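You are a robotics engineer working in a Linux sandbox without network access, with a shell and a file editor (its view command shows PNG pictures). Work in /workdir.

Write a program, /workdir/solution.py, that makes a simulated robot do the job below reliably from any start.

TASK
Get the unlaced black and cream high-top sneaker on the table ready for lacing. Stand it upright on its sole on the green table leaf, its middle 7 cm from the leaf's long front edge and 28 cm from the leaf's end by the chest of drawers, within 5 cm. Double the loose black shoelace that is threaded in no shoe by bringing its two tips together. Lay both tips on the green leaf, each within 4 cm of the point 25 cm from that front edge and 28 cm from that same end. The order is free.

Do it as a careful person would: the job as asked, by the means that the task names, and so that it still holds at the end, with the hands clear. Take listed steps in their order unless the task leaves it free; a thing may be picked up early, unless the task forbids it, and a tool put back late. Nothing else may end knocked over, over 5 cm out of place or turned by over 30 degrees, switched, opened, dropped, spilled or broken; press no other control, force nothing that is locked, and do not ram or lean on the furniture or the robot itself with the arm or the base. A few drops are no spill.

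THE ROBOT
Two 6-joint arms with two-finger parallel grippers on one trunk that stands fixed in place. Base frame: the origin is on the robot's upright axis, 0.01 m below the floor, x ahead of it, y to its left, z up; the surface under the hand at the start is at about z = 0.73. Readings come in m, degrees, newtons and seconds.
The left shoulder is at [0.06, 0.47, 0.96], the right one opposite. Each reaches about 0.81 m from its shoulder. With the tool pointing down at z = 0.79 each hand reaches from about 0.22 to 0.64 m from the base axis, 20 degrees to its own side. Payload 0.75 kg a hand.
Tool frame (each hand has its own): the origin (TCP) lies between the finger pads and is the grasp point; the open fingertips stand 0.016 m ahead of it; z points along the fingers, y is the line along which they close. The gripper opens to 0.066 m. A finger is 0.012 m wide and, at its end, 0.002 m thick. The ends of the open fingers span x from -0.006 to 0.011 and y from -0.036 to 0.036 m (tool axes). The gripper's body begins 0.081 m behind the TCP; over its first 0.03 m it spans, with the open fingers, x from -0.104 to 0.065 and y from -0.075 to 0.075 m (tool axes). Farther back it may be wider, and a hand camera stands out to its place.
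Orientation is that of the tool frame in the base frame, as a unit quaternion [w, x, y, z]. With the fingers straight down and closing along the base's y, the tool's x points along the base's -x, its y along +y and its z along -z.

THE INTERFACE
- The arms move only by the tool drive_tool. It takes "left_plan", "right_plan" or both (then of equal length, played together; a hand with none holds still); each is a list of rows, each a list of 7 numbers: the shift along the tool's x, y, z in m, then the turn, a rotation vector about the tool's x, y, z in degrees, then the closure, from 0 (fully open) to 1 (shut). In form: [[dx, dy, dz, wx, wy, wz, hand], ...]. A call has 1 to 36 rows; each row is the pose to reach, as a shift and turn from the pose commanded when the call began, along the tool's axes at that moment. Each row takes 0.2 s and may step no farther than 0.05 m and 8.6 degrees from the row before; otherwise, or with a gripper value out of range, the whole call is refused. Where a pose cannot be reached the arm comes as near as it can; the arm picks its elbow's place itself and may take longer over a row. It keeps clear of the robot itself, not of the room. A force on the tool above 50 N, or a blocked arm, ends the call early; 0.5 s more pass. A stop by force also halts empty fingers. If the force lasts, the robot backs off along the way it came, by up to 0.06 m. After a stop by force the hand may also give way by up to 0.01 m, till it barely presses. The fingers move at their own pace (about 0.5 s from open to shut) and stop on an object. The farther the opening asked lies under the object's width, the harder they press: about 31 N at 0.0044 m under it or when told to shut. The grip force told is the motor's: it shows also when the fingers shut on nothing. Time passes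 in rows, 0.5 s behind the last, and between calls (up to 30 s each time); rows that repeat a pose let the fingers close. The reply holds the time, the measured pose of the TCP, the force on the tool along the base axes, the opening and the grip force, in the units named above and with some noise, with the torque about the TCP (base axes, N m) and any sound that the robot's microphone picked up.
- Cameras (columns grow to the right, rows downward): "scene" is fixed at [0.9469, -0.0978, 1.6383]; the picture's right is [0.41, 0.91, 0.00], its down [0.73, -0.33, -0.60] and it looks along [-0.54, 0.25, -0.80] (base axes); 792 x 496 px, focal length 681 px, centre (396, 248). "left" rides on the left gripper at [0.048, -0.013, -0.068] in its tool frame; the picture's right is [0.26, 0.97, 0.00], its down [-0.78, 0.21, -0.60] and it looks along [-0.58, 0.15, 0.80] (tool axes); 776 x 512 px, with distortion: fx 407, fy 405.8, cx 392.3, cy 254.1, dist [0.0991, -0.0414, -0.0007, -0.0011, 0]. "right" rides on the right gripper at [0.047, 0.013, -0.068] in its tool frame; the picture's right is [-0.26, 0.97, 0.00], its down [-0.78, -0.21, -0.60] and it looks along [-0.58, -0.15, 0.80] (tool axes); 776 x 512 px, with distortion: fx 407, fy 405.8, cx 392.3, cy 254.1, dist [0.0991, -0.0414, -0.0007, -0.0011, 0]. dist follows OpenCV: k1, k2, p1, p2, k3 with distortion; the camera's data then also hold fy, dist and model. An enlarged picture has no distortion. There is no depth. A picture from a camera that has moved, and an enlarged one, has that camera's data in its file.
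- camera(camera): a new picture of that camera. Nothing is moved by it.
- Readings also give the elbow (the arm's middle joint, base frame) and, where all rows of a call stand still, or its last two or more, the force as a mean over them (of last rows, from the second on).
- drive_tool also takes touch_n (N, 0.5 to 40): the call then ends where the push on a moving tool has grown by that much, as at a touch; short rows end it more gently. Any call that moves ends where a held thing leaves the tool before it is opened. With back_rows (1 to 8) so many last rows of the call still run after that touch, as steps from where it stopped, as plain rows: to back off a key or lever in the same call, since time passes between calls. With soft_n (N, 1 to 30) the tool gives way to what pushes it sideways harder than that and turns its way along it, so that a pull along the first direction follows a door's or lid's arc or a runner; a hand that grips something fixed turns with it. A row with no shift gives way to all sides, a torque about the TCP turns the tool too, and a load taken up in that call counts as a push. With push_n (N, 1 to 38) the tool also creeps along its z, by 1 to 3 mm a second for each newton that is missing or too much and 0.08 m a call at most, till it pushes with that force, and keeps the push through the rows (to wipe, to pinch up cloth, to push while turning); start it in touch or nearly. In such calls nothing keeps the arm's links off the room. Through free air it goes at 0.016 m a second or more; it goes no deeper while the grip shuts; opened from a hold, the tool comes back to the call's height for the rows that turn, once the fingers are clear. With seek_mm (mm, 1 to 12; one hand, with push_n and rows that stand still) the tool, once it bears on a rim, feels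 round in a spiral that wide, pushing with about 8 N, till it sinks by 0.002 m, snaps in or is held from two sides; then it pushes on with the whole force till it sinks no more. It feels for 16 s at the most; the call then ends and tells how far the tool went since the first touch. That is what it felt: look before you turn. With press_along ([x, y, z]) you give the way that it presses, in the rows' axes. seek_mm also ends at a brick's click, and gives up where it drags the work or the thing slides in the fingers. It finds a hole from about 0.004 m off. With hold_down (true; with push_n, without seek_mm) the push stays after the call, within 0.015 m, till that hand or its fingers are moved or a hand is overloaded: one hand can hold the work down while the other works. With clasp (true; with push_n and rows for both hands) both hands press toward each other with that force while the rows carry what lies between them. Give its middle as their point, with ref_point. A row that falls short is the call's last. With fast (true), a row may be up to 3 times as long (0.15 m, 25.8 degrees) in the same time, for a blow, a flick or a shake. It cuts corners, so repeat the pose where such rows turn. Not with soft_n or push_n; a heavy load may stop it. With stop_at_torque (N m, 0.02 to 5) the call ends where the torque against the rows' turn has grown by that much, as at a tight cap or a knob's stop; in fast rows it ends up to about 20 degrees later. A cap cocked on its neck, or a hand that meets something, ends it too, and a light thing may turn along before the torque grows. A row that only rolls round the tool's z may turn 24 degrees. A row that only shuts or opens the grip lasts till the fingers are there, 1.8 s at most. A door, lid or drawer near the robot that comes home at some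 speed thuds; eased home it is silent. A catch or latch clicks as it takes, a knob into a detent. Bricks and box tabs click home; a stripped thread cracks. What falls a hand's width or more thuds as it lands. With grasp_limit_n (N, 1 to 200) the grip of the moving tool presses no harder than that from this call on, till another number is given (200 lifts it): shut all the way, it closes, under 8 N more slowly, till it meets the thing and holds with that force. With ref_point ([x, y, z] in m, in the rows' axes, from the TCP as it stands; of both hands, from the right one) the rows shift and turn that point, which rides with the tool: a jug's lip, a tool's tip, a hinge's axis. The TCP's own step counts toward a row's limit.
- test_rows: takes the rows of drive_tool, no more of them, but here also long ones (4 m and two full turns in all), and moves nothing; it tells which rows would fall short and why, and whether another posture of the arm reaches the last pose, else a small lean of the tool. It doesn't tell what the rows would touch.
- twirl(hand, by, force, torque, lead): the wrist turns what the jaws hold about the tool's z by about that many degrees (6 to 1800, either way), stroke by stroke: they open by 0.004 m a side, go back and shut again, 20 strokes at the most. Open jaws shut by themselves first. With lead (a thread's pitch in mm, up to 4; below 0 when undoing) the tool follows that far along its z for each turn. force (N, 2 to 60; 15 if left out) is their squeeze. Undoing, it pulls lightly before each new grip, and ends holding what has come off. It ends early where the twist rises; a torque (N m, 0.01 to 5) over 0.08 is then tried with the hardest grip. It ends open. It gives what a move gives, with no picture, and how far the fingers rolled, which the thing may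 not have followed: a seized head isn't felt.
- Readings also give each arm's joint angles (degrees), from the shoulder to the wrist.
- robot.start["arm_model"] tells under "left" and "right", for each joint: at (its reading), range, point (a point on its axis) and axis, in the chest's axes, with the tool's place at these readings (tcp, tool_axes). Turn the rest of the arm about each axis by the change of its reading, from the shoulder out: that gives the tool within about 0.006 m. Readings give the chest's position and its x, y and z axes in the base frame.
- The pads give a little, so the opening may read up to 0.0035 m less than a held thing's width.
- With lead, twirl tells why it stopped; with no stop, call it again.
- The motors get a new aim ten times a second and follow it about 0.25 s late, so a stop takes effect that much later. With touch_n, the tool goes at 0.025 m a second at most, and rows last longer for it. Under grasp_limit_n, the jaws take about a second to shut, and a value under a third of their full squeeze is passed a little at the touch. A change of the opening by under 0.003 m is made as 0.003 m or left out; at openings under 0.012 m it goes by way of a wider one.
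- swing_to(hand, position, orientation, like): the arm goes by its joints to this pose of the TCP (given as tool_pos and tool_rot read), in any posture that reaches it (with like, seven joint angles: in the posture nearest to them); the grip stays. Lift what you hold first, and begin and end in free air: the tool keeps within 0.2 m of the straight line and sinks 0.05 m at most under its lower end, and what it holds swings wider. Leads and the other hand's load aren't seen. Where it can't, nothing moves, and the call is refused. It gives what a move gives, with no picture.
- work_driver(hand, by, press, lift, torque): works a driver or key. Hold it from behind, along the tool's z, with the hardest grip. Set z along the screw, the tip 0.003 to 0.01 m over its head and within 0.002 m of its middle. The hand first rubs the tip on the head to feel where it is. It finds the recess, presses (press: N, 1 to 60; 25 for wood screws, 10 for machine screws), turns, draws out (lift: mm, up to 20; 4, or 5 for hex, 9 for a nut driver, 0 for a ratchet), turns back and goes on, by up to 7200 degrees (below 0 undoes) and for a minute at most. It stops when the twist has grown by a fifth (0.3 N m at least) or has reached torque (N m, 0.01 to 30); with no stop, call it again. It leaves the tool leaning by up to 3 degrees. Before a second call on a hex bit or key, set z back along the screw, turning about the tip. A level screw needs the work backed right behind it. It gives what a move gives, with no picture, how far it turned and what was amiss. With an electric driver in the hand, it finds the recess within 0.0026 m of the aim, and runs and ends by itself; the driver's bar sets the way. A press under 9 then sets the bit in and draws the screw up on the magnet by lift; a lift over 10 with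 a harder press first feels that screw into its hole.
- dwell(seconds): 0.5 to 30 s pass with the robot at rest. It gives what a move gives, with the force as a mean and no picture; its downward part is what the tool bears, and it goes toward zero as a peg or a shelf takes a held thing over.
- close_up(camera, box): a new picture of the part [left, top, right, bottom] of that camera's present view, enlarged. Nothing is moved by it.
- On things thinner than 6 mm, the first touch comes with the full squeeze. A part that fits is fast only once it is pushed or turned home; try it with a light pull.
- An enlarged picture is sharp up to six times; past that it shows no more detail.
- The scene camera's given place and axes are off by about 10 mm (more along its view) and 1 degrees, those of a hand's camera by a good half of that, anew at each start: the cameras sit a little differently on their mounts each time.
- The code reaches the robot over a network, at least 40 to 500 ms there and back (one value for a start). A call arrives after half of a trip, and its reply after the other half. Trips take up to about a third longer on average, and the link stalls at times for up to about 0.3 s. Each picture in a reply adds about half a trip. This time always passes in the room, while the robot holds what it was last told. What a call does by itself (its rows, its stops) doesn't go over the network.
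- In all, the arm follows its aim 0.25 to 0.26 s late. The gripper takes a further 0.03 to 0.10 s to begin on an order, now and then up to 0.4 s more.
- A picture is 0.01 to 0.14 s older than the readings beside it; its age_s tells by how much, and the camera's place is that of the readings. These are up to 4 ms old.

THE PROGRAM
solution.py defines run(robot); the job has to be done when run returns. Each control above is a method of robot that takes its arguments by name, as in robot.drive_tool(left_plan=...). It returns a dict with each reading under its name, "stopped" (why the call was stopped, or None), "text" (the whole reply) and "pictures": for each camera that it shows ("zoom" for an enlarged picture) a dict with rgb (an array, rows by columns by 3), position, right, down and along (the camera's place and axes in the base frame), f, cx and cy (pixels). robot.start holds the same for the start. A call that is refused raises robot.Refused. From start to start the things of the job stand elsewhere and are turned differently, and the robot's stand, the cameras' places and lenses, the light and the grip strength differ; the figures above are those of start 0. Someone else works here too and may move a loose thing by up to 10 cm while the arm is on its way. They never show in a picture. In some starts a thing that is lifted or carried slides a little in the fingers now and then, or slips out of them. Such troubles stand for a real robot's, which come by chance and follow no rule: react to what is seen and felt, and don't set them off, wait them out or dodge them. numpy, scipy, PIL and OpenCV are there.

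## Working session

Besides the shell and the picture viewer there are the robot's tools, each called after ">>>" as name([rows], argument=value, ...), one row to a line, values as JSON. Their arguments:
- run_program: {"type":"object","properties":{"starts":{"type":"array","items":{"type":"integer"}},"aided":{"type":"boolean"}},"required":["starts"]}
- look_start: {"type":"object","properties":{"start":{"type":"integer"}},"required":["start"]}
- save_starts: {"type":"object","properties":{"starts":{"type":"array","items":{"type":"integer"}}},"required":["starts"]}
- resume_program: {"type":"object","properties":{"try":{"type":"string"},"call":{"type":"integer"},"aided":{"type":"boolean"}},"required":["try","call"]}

Start 0 reads:
time_s: 0.0
left_tool_pos: [0.3697, 0.2464, 0.9468]
left_tool_rot: [-0.005, 0.001, 1.0, 0.004]
left_force: [-0.1, -0.5, 0.6]
left_wrist_torque: [0.01, -0.03, 0.01]
left_opening: 0.066
left_finger_force: 0.0
left_joint angles: [35.8, 8.3, 0.0, 101.5, 0.0, 70.9, 35.7]
left_elbow: [0.1432, 0.41, 1.2481]
right_tool_pos: [0.2886, -0.031, 1.0424]
right_tool_rot: [-0.003, 0.0, 1.0, -0.006]
right_force: [0.0, -1.4, -0.5]
right_wrist_torque: [0.01, -0.01, 0.0]
right_opening: 0.066
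right_finger_force: 0.0
right_joint angles: [62.5, 30.2, 0.0, 49.6, 0.0, 101.0, 62.4]
right_elbow: [0.154, -0.2899, 1.1889]
chest position: [0.0001, -0.0001, 0.96]
chest axes: [[1.0, -0.0001, 0.0], [0.0001, 1.0, 0.0], [0.0, 0.0, 1.0]]
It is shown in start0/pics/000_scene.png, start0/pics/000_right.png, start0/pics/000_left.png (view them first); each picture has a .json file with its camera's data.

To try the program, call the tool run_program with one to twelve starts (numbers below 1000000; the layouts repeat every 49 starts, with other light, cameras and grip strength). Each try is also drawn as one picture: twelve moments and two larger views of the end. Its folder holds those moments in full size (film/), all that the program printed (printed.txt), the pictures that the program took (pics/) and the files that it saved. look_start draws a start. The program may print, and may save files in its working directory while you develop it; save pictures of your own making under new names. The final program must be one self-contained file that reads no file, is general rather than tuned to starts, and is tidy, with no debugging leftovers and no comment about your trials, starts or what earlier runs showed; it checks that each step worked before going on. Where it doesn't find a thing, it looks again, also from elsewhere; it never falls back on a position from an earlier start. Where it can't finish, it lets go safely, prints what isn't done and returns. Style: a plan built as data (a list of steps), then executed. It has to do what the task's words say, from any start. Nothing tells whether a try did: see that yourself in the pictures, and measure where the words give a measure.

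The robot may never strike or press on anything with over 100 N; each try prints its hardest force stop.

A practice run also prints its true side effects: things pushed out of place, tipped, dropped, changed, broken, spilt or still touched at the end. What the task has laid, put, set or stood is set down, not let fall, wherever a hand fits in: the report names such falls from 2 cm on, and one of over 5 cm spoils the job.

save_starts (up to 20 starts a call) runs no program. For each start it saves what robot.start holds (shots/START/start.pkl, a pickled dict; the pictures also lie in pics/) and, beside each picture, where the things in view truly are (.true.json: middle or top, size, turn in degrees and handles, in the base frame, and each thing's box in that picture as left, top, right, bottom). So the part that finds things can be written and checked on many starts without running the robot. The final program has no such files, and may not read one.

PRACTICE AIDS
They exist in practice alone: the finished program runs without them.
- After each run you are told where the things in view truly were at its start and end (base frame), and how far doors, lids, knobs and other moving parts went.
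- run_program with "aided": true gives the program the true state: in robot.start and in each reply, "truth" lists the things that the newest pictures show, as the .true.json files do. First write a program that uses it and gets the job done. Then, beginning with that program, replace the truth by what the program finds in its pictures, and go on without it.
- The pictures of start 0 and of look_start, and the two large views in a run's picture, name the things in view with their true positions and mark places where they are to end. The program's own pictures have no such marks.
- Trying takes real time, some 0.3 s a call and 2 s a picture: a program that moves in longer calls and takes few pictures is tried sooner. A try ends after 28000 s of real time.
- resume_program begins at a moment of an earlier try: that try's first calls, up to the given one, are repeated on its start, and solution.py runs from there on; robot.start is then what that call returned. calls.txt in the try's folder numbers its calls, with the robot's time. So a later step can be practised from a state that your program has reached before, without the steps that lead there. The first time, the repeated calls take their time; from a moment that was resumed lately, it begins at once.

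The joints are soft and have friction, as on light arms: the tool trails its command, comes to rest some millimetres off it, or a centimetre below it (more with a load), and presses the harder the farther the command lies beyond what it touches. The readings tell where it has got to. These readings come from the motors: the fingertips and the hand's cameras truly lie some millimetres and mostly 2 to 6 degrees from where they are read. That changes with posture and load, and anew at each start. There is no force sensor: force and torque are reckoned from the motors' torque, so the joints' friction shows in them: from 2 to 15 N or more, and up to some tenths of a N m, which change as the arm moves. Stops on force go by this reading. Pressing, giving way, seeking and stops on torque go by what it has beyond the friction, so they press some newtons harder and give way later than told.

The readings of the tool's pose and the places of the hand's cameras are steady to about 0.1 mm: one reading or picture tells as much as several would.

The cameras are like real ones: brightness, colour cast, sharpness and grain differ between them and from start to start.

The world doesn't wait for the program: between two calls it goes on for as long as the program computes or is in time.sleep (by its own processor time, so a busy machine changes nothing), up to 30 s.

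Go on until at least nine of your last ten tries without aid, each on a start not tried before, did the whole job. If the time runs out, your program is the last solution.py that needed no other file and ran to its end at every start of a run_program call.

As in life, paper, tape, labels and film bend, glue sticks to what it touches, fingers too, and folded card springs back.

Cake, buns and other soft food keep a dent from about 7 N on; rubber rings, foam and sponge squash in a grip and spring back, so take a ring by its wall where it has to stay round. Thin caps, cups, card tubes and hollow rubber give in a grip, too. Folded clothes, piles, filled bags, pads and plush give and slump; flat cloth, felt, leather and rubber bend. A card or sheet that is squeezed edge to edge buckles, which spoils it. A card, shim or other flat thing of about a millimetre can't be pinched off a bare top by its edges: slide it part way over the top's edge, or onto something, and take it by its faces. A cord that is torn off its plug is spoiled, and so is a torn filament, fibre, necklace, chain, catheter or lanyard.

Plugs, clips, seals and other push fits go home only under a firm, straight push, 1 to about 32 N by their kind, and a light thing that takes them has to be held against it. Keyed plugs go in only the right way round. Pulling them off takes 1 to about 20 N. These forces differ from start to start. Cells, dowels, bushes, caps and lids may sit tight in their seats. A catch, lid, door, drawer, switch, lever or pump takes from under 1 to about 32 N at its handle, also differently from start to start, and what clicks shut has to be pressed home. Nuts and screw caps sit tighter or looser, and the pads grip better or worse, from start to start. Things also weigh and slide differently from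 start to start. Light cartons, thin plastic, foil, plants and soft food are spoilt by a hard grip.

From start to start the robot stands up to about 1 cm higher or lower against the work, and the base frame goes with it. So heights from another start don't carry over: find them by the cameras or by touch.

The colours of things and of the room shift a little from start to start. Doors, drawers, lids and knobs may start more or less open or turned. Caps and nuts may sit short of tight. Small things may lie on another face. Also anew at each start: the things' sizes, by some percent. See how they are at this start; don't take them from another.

```bash
cd /workdir; ls -laR . | head -50; cat start0/pics/*.json; nproc; free -g; python3 -c "import cv2, scipy, numpy, sys; print(cv2.__version__, scipy.__version__, numpy.__version__, sys.version)"; pip list 2>/dev/null
```

```text
.:
total 16
drwxr-xr-x  4 agent agent 4096 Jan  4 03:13 .
drwxr-xr-x 22 root  root  4096 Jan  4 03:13 ..
drwxr-xr-x  2 agent agent 4096 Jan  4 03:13 pics
drwxr-xr-x  3 agent agent 4096 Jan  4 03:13 start0

./pics:
total 8
drwxr-xr-x 2 agent agent 4096 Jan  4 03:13 .
drwxr-xr-x 4 agent agent 4096 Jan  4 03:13 ..

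./start0:
total 12
drwxr-xr-x 3 agent agent 4096 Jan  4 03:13 .
drwxr-xr-x 4 agent agent 4096 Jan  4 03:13 ..
drwxr-xr-x 2 agent agent 4096 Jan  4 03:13 pics

./start0/pics:
total 1548
drwxr-xr-x 2 agent agent   4096 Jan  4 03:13 .
drwxr-xr-x 3 agent agent   4096 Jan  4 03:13 ..
-rw-r--r-- 1 agent agent    275 Jan  1  1970 000_left.json
-rw-r--r-- 1 agent agent 523417 Jan  1  1970 000_left.png
-rw-r--r-- 1 agent agent    281 Jan  1  1970 000_right.json
-rw-r--r-- 1 agent agent 420212 Jan  1  1970 000_right.png
-rw-r--r-- 1 agent agent    196 Jan  1  1970 000_scene.json
-rw-r--r-- 1 agent agent 615499 Jan  1  1970 000_scene.png
{"position": [0.3226, 0.2336, 1.0142], "right": [-0.2546, 0.967, 0.0114], "down": [0.7832, 0.1993, 0.589], "along": [0.5673, 0.1589, -0.808], "f": 407.0, "cx": 392.3, "cy": 254.1, "fy": 405.8, "dist": [0.0991, -0.0414, -0.0007, -0.0011, 0], "model": "radial", "age_s": 0.046}{"position": [0.2416, -0.0173, 1.1094], "right": [0.2562, 0.9665, -0.0126], "down": [0.7805, -0.1992, 0.5926], "along": [0.5703, -0.1617, -0.8054], "f": 407.0, "cx": 392.3, "cy": 254.1, "fy": 405.8, "dist": [0.0991, -0.0414, -0.0007, -0.0011, 0], "model": "radial", "age_s": 0.039}{"position": [0.9469, -0.0978, 1.6383], "right": [0.4116, 0.9114, 0.0], "down": [0.7306, -0.33, -0.5978], "along": [-0.5448, 0.2461, -0.8016], "f": 681.4, "cx": 396.0, "cy": 248.0, "age_s": 0.018}2
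               total        used        free      shared  buff/cache   available
Mem:               3           0           3           0           0           3
Swap:              0           0           0
4.12.0 1.16.1 2.3.5 3.13.15 (main, Aug  5 2026, 12:25:43) [GCC 15.3.0]
```

View /workdir/start0/pics/000_scene.png

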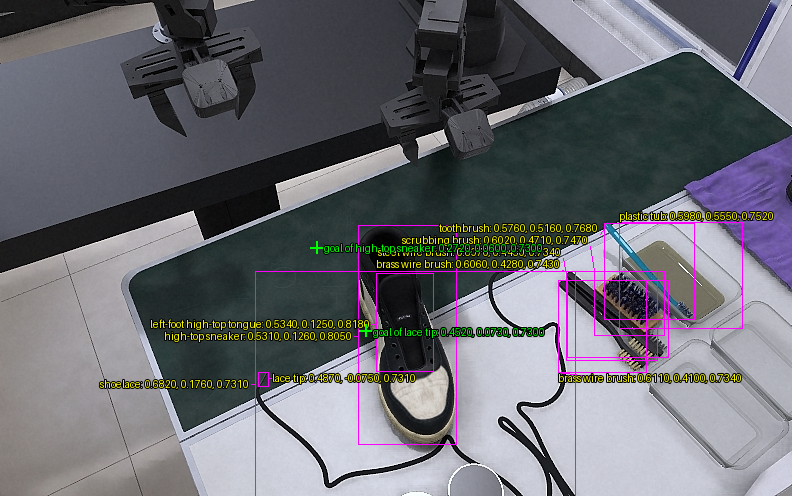

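View /workdir/start0/pics/000_right.png

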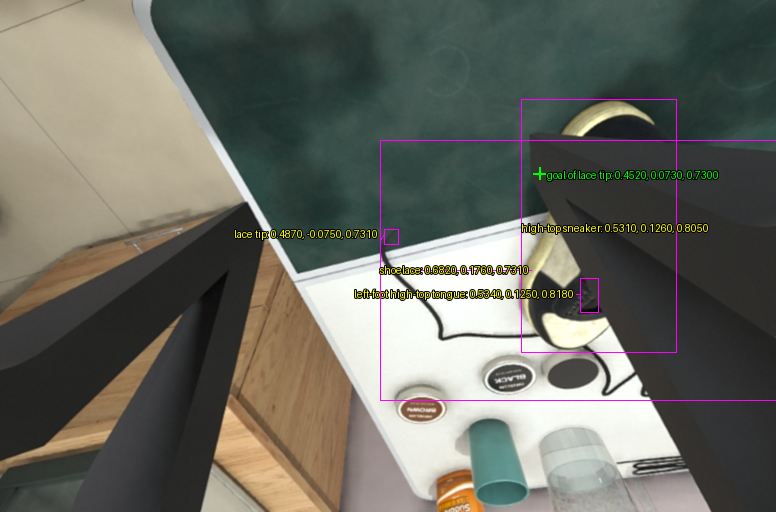

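View /workdir/start0/pics/000_left.png

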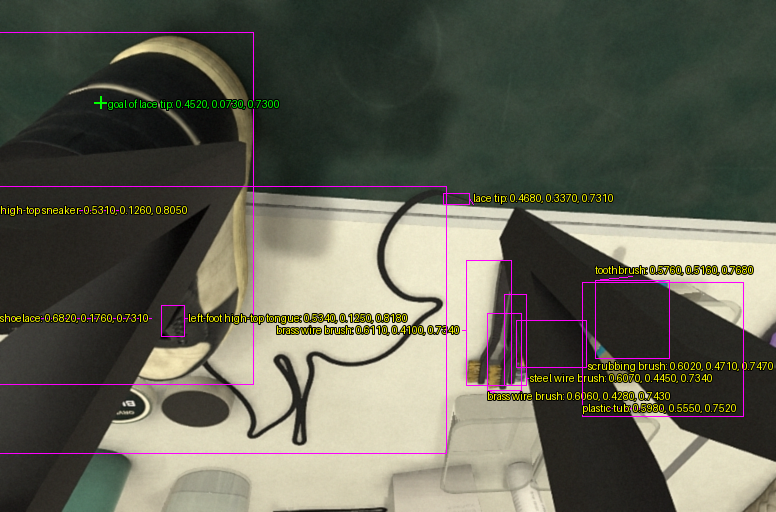

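>>> save_starts(starts=[0,1,2,3,4,5,6,7,8,9,10,11,12,13,14,15,16,17,18,19])

```text
shots/0: start.pkl, pics/000_scene.true.json, pics/000_right.true.json, pics/000_left.true.json
shots/1: start.pkl, pics/000_scene.true.json, pics/000_right.true.json, pics/000_left.true.json
shots/2: start.pkl, pics/000_scene.true.json, pics/000_right.true.json, pics/000_left.true.json
shots/3: start.pkl, pics/000_scene.true.json, pics/000_right.true.json, pics/000_left.true.json
shots/4: start.pkl, pics/000_scene.true.json, pics/000_right.true.json, pics/000_left.true.json
shots/5: start.pkl, pics/000_scene.true.json, pics/000_right.true.json, pics/000_left.true.json
shots/6: start.pkl, pics/000_scene.true.json, pics/000_right.true.json, pics/000_left.true.json
shots/7: start.pkl, pics/000_scene.true.json, pics/000_right.true.json, pics/000_left.true.json
shots/8: start.pkl, pics/000_scene.true.json, pics/000_right.true.json, pics/000_left.true.json
shots/9: start.pkl, pics/000_scene.true.json, pics/000_right.true.json, pics/000_left.true.json
shots/10: start.pkl, pics/000_scene.true.json, pics/000_right.true.json, pics/000_left.true.json
shots/11: start.pkl, pics/000_scene.true.json, pics/000_right.true.json, pics/000_left.true.json
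shots/12: start.pkl, pics/000_scene.true.json, pics/000_right.true.json, pics/000_left.true.json
shots/13: start.pkl, pics/000_scene.true.json, pics/000_right.true.json, pics/000_left.true.json
shots/14: start.pkl, pics/000_scene.true.json, pics/000_right.true.json, pics/000_left.true.json
shots/15: start.pkl, pics/000_scene.true.json, pics/000_right.true.json, pics/000_left.true.json
shots/16: start.pkl, pics/000_scene.true.json, pics/000_right.true.json, pics/000_left.true.json
shots/17: start.pkl, pics/000_scene.true.json, pics/000_right.true.json, pics/000_left.true.json
shots/18: start.pkl, pics/000_scene.true.json, pics/000_right.true.json, pics/000_left.true.json
shots/19: start.pkl, pics/000_scene.true.json, pics/000_right.true.json, pics/000_left.true.json
```

>>> look_start(start=1)

```text
time_s: 0.0
left_tool_pos: [0.3883, 0.1534, 0.9589]
left_tool_rot: [-0.005, 0.001, 1.0, 0.004]
left_force: [0.3, 0.6, 0.3]
left_wrist_torque: [0.01, -0.02, 0.04]
left_opening: 0.0661
left_finger_force: 0.0
left_joint angles: [43.9, 21.3, 0.0, 80.0, 0.2, 79.4, 43.7]
left_elbow: [0.1791, 0.3561, 1.2179]
right_tool_pos: [0.4188, -0.2449, 1.02]
right_tool_rot: [-0.005, -0.001, 1.0, -0.004]
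right_force: [-0.3, 0.1, 0.4]
right_wrist_torque: [0.02, -0.02, -0.02]
right_opening: 0.0661
right_finger_force: 0.0
right_joint angles: [32.1, 13.2, 0.0, 80.3, -0.1, 87.2, 31.9]
right_elbow: [0.1669, -0.4031, 1.238]
chest position: [-0.0001, -0.0001, 0.9599]
chest axes: [[1.0, 0.0, 0.0], [0.0, 1.0, 0.0], [0.0, 0.0, 1.0]]
pictures: runs/002_start1/pics/000_scene.png, runs/002_start1/pics/000_right.png, runs/002_start1/pics/000_left.png
```

>>> save_starts(starts=[20,21,22,23,24,25,26,27,28,29,30,31,32,33,34,35,36,37,38,39])

```text
shots/20: start.pkl, pics/000_scene.true.json, pics/000_right.true.json, pics/000_left.true.json
shots/21: start.pkl, pics/000_scene.true.json, pics/000_right.true.json, pics/000_left.true.json
shots/22: start.pkl, pics/000_scene.true.json, pics/000_right.true.json, pics/000_left.true.json
shots/23: start.pkl, pics/000_scene.true.json, pics/000_right.true.json, pics/000_left.true.json
shots/24: start.pkl, pics/000_scene.true.json, pics/000_right.true.json, pics/000_left.true.json
shots/25: start.pkl, pics/000_scene.true.json, pics/000_right.true.json, pics/000_left.true.json
shots/26: start.pkl, pics/000_scene.true.json, pics/000_right.true.json, pics/000_left.true.json
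shots/27: start.pkl, pics/000_scene.true.json, pics/000_right.true.json, pics/000_left.true.json
shots/28: start.pkl, pics/000_scene.true.json, pics/000_right.true.json, pics/000_left.true.json
shots/29: start.pkl, pics/000_scene.true.json, pics/000_right.true.json, pics/000_left.true.json
shots/30: start.pkl, pics/000_scene.true.json, pics/000_right.true.json, pics/000_left.true.json
shots/31: start.pkl, pics/000_scene.true.json, pics/000_right.true.json, pics/000_left.true.json
shots/32: start.pkl, pics/000_scene.true.json, pics/000_right.true.json, pics/000_left.true.json
shots/33: start.pkl, pics/000_scene.true.json, pics/000_right.true.json, pics/000_left.true.json
shots/34: start.pkl, pics/000_scene.true.json, pics/000_right.true.json, pics/000_left.true.json
shots/35: start.pkl, pics/000_scene.true.json, pics/000_right.true.json, pics/000_left.true.json
shots/36: start.pkl, pics/000_scene.true.json, pics/000_right.true.json, pics/000_left.true.json
shots/37: start.pkl, pics/000_scene.true.json, pics/000_right.true.json, pics/000_left.true.json
shots/38: start.pkl, pics/000_scene.true.json, pics/000_right.true.json, pics/000_left.true.json
shots/39: start.pkl, pics/000_scene.true.json, pics/000_right.true.json, pics/000_left.true.json
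```

```bash
cd /workdir; ls shots/0 shots/0/pics; cat shots/0/pics/000_scene.true.json; python3 -c "
import pickle
d=pickle.load(open('shots/0/start.pkl','rb'))
for k,v in d.items():
    if k=='pictures':
        for c,p in v.items(): print(c,{a:(b if a!='rgb' else b.shape) for a,b in p.items()})
    else: print(k,':',v)
"
```

```text
shots/0:
pics
start.pkl

shots/0/pics:
000_left.json
000_left.png
000_left.true.json
000_right.json
000_right.png
000_right.true.json
000_scene.json
000_scene.png
000_scene.true.json
{"time_s": 0.0, "things": [{"name": "high-top sneaker", "centre": [0.531, 0.126, 0.805], "size": [0.288, 0.107, 0.151], "yaw": -8.0, "tilt": 0, "foot_top_z": [0.73, 0.881], "box": [358, 225, 456, 444]}, {"name": "table front leaf", "top": [0.327, 0.387, 0.73], "size": [1.195, 0.3], "yaw": -86.0}, {"name": "lace tip", "centre": [0.468, 0.337, 0.731], "size": [0.022, 0.003, 0.003], "yaw": 79.0, "tilt": 2, "foot_top_z": [0.73, 0.733]}, {"name": "lace tip", "centre": [0.487, -0.075, 0.731], "size": [0.022, 0.003, 0.003], "yaw": 134.0, "tilt": 2, "foot_top_z": [0.73, 0.733], "box": [258, 372, 268, 386]}, {"name": "left-foot high-top tongue", "centre": [0.534, 0.125, 0.818], "handles": [[0.492, 0.131, 0.871]], "moves": "turns", "axis": [0.14, 0.99, 0.0], "pivot": [0.599, 0.116, 0.783], "now": -0.6, "shut_open": [-14.0, 5.0], "box": [376, 273, 433, 371]}, {"name": "brass wire brush", "centre": [0.611, 0.41, 0.734], "size": [0.176, 0.029, 0.009], "yaw": 12.0, "tilt": 0, "foot_top_z": [0.73, 0.739], "box": [558, 280, 646, 372]}, {"name": "brass wire brush", "centre": [0.606, 0.428, 0.743], "size": [0.176, 0.029, 0.009], "yaw": 15.0, "tilt": 0, "foot_top_z": [0.739, 0.748], "box": [566, 271, 657, 360]}, {"name": "steel wire brush", "centre": [0.607, 0.445, 0.734], "size":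 [0.176, 0.029, 0.009], "yaw": 14.0, "tilt": 180, "foot_top_z": [0.73, 0.739], "box": [567, 280, 668, 357]}, {"name": "scrubbing brush", "centre": [0.602, 0.471, 0.747], "size": [0.098, 0.046, 0.035], "yaw": 13.0, "tilt": 0, "foot_top_z": [0.73, 0.765], "box": [594, 271, 664, 335]}, {"name": "shoelace", "centre": [0.682, 0.176, 0.731], "corners": [[0.666, -0.044, 0.731], [0.848, 0.235, 0.731], [0.466, 0.327, 0.731], [0.498, -0.086, 0.731]], "top_z": 0.731, "box": [255, 271, 575, 496]}, {"name": "toothbrush", "centre": [0.576, 0.516, 0.768], "size": [0.188, 0.012, 0.015], "yaw": 14.0, "tilt": 17, "foot_top_z": [0.734, 0.803], "box": [604, 223, 694, 319]}, {"name": "plastic tub", "centre": [0.598, 0.555, 0.752], "size": [0.117, 0.165, 0.045], "yaw": -82.0, "tilt": 0, "foot_top_z": [0.73, 0.775], "box": [619, 222, 742, 328]}]}stopped : None
text : time_s: 0.0
left_tool_pos: [0.3697, 0.2464, 0.9468]
left_tool_rot: [-0.005, 0.001, 1.0, 0.004]
left_force: [-0.1, -0.5, 0.6]
left_wrist_torque: [0.01, -0.03, 0.01]
left_opening: 0.066
left_finger_force: 0.0
left_joint angles: [35.8, 8.3, 0.0, 101.5, 0.0, 70.9, 35.7]
left_elbow: [0.1432, 0.41, 1.2481]
right_tool_pos: [0.2886, -0.031, 1.0424]
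right_tool_rot: [-0.003, 0.0, 1.0, -0.006]
right_force: [0.0, -1.4, -0.5]
right_wrist_torque: [0.01, -0.01, 0.0]
right_opening: 0.066
right_finger_force: 0.0
right_joint angles: [62.5, 30.2, 0.0, 49.6, 0.0, 101.0, 62.4]
right_elbow: [0.154, -0.2899, 1.1889]
chest position: [0.0001, -0.0001, 0.96]
chest axes: [[1.0, -0.0001, 0.0], [0.0001, 1.0, 0.0], [0.0, 0.0, 1.0]]
time_s : 0.0
left_tool_pos : [0.3697, 0.2464, 0.9468]
left_tool_rot : [-0.005, 0.001, 1.0, 0.004]
left_force : [-0.1, -0.5, 0.6]
left_wrist_torque : [0.01, -0.03, 0.01]
left_opening : 0.066
left_finger_force : 0.0
left_joint angles : [35.8, 8.3, 0.0, 101.5, 0.0, 70.9, 35.7]
left_elbow : [0.1432, 0.41, 1.2481]
right_tool_pos : [0.2886, -0.031, 1.0424]
right_tool_rot : [-0.003, 0.0, 1.0, -0.006]
right_force : [0.0, -1.4, -0.5]
right_wrist_torque : [0.01, -0.01, 0.0]
right_opening : 0.066
right_finger_force : 0.0
right_joint angles : [62.5, 30.2, 0.0, 49.6, 0.0, 101.0, 62.4]
right_elbow : [0.154, -0.2899, 1.1889]
chest position : [0.0001, -0.0001, 0.96]
chest axes : [[1.0, -0.0001, 0.0], [0.0001, 1.0, 0.0], [0.0, 0.0, 1.0]]
scene {'position': array([ 0.9469, -0.0978,  1.6383]), 'right': array([0.4116, 0.9114, 0.    ]), 'down': array([ 0.7306, -0.33  , -0.5978]), 'along': array([-0.5448,  0.2461, -0.8016]), 'f': 681.4, 'cx': 396.0, 'cy': 248.0, 'age_s': 0.018, 'rgb': (496, 792, 3)}
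right {'position': array([ 0.2416, -0.0173,  1.1094]), 'right': array([ 0.2562,  0.9665, -0.0126]), 'down': array([ 0.7805, -0.1992,  0.5926]), 'along': array([ 0.5703, -0.1617, -0.8054]), 'f': 407.0, 'cx': 392.3, 'cy': 254.1, 'fy': 405.8, 'dist': array([ 0.0991, -0.0414, -0.0007, -0.0011,  0.    ]), 'model': 'radial', 'age_s': 0.039, 'rgb': (512, 776, 3)}
left {'position': array([0.3226, 0.2336, 1.0142]), 'right': array([-0.2546,  0.967 ,  0.0114]), 'down': array([0.7832, 0.1993, 0.589 ]), 'along': array([ 0.5673,  0.1589, -0.808 ]), 'f': 407.0, 'cx': 392.3, 'cy': 254.1, 'fy': 405.8, 'dist': array([ 0.0991, -0.0414, -0.0007, -0.0011,  0.    ]), 'model': 'radial', 'age_s': 0.046, 'rgb': (512, 776, 3)}
arm_model : {'left': {'at': [35.82, 8.31, 0.0, 101.5, 0.05, 70.95, 35.69], 'range': [[-175.0, 175.0], [-104.0, 70.0], [0.0, 0.0], [2.0, 178.0], [-175.0, 175.0], [-105.0, 126.0], [-175.0, 175.0]], 'point': [[0.06, 0.47, -0.0481], [0.06, 0.47, 0.0], [0.06, 0.47, 0.0], [0.1429, 0.4101, 0.2882], [0.2955, 0.3, 0.2204], [0.3718, 0.2449, 0.1866], [0.3706, 0.2457, 0.0818]], 'axis': [[0.0, 0.0, -1.0], [0.5852, 0.8109, 0.0], [0.0, 0.0, 0.0], [0.5852, 0.8109, 0.0], [-0.7629, 0.5506, 0.339], [0.585, 0.811, -0.0008], [0.0112, -0.0071, 0.9999]], 'slides': [False, False, False, False, False, False, False], 'tcp': [0.3696, 0.2464, -0.0132], 'tool_axes': [[-0.9999, 0.0011, 0.0104], [0.0012, 1.0, 0.0071], [-0.0104, 0.0071, -0.9999]]}, 'right': {'at': [62.47, 30.22, 0.0, 49.61, 0.05, 100.99, 62.44], 'range': [[-175.0, 175.0], [-104.0, 70.0], [0.0, 0.0], [2.0, 178.0], [-175.0, 175.0], [-105.0, 126.0], [-175.0, 175.0]], 'point': [[0.06, -0.47, -0.048], [0.06, -0.47, 0.0], [0.06, -0.47, 0.0], [0.1536, -0.2905, 0.2293], [0.2445, -0.1159, 0.2646], [0.29, -0.0286, 0.2822], [0.2893, -0.0299, 0.1775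]], 'axis': [[0.0, 0.0, 1.0], [-0.8868, 0.4622, 0.0], [0.0, 0.0, 0.0], [-0.8868, 0.4622, 0.0], [0.4549, 0.8729, 0.1766], [-0.8869, 0.462, 0.0009], [-0.0074, -0.0123, -0.9999]], 'slides': [False, False, False, False, False, False, False], 'tcp': [0.2886, -0.0311, 0.0825], 'tool_axes': [[-1.0, 0.0001, 0.0066], [0.0001, 0.9999, -0.0123], [-0.0066, -0.0123, -0.9999]]}}
```

View /workdir/runs/002_start1/pics/000_scene.png

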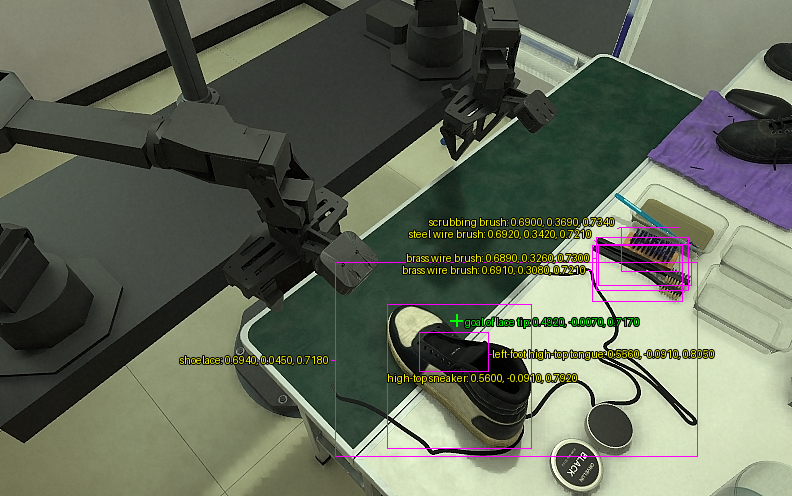

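>>> save_starts(starts=[40,41,42,43,44,45,46,47,48,49,50,51,52,53,54,55,56,57,58,59])

```text
shots/40: start.pkl, pics/000_scene.true.json, pics/000_right.true.json, pics/000_left.true.json
shots/41: start.pkl, pics/000_scene.true.json, pics/000_right.true.json, pics/000_left.true.json
shots/42: start.pkl, pics/000_scene.true.json, pics/000_right.true.json, pics/000_left.true.json
shots/43: start.pkl, pics/000_scene.true.json, pics/000_right.true.json, pics/000_left.true.json
shots/44: start.pkl, pics/000_scene.true.json, pics/000_right.true.json, pics/000_left.true.json
shots/45: start.pkl, pics/000_scene.true.json, pics/000_right.true.json, pics/000_left.true.json
shots/46: start.pkl, pics/000_scene.true.json, pics/000_right.true.json, pics/000_left.true.json
shots/47: start.pkl, pics/000_scene.true.json, pics/000_right.true.json, pics/000_left.true.json
shots/48: start.pkl, pics/000_scene.true.json, pics/000_right.true.json, pics/000_left.true.json
shots/49: start.pkl, pics/000_scene.true.json, pics/000_right.true.json, pics/000_left.true.json
shots/50: start.pkl, pics/000_scene.true.json, pics/000_right.true.json, pics/000_left.true.json
shots/51: start.pkl, pics/000_scene.true.json, pics/000_right.true.json, pics/000_left.true.json
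shots/52: start.pkl, pics/000_scene.true.json, pics/000_right.true.json, pics/000_left.true.json
shots/53: start.pkl, pics/000_scene.true.json, pics/000_right.true.json, pics/000_left.true.json
shots/54: start.pkl, pics/000_scene.true.json, pics/000_right.true.json, pics/000_left.true.json
shots/55: start.pkl, pics/000_scene.true.json, pics/000_right.true.json, pics/000_left.true.json
shots/56: start.pkl, pics/000_scene.true.json, pics/000_right.true.json, pics/000_left.true.json
shots/57: start.pkl, pics/000_scene.true.json, pics/000_right.true.json, pics/000_left.true.json
shots/58: start.pkl, pics/000_scene.true.json, pics/000_right.true.json, pics/000_left.true.json
shots/59: start.pkl, pics/000_scene.true.json, pics/000_right.true.json, pics/000_left.true.json
```

```bash
cd /workdir; mkdir -p dev/out; cat > dev/sheet.py <<'E'
import sys, pickle, numpy as np, cv2
def sheet(starts, cam, name, cols=3, scale=0.8):
    ims=[]
    for s in starts:
        d=pickle.load(open(f'shots/{s}/start.pkl','rb'))
        im=d['pictures'][cam]['rgb'][:,:,::-1].copy()
        im=cv2.resize(im,None,fx=scale,fy=scale,interpolation=cv2.INTER_AREA)
        cv2.putText(im,str(s),(5,25),0,0.9,(0,255,255),2)
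        ims.append(im)
    while len(ims)%cols: ims.append(ims[0]*0)
    cv2.imwrite(name,np.vstack([np.hstack(ims[i:i+cols]) for i in range(0,len(ims),cols)]))
if __name__=='__main__':
    for k in range(0,40,12):
        sheet(range(k,min(k+12,40)),'scene',f'dev/out/sheet{k}.png')
E
python3 dev/sheet.py
```

```text
(no output)
```

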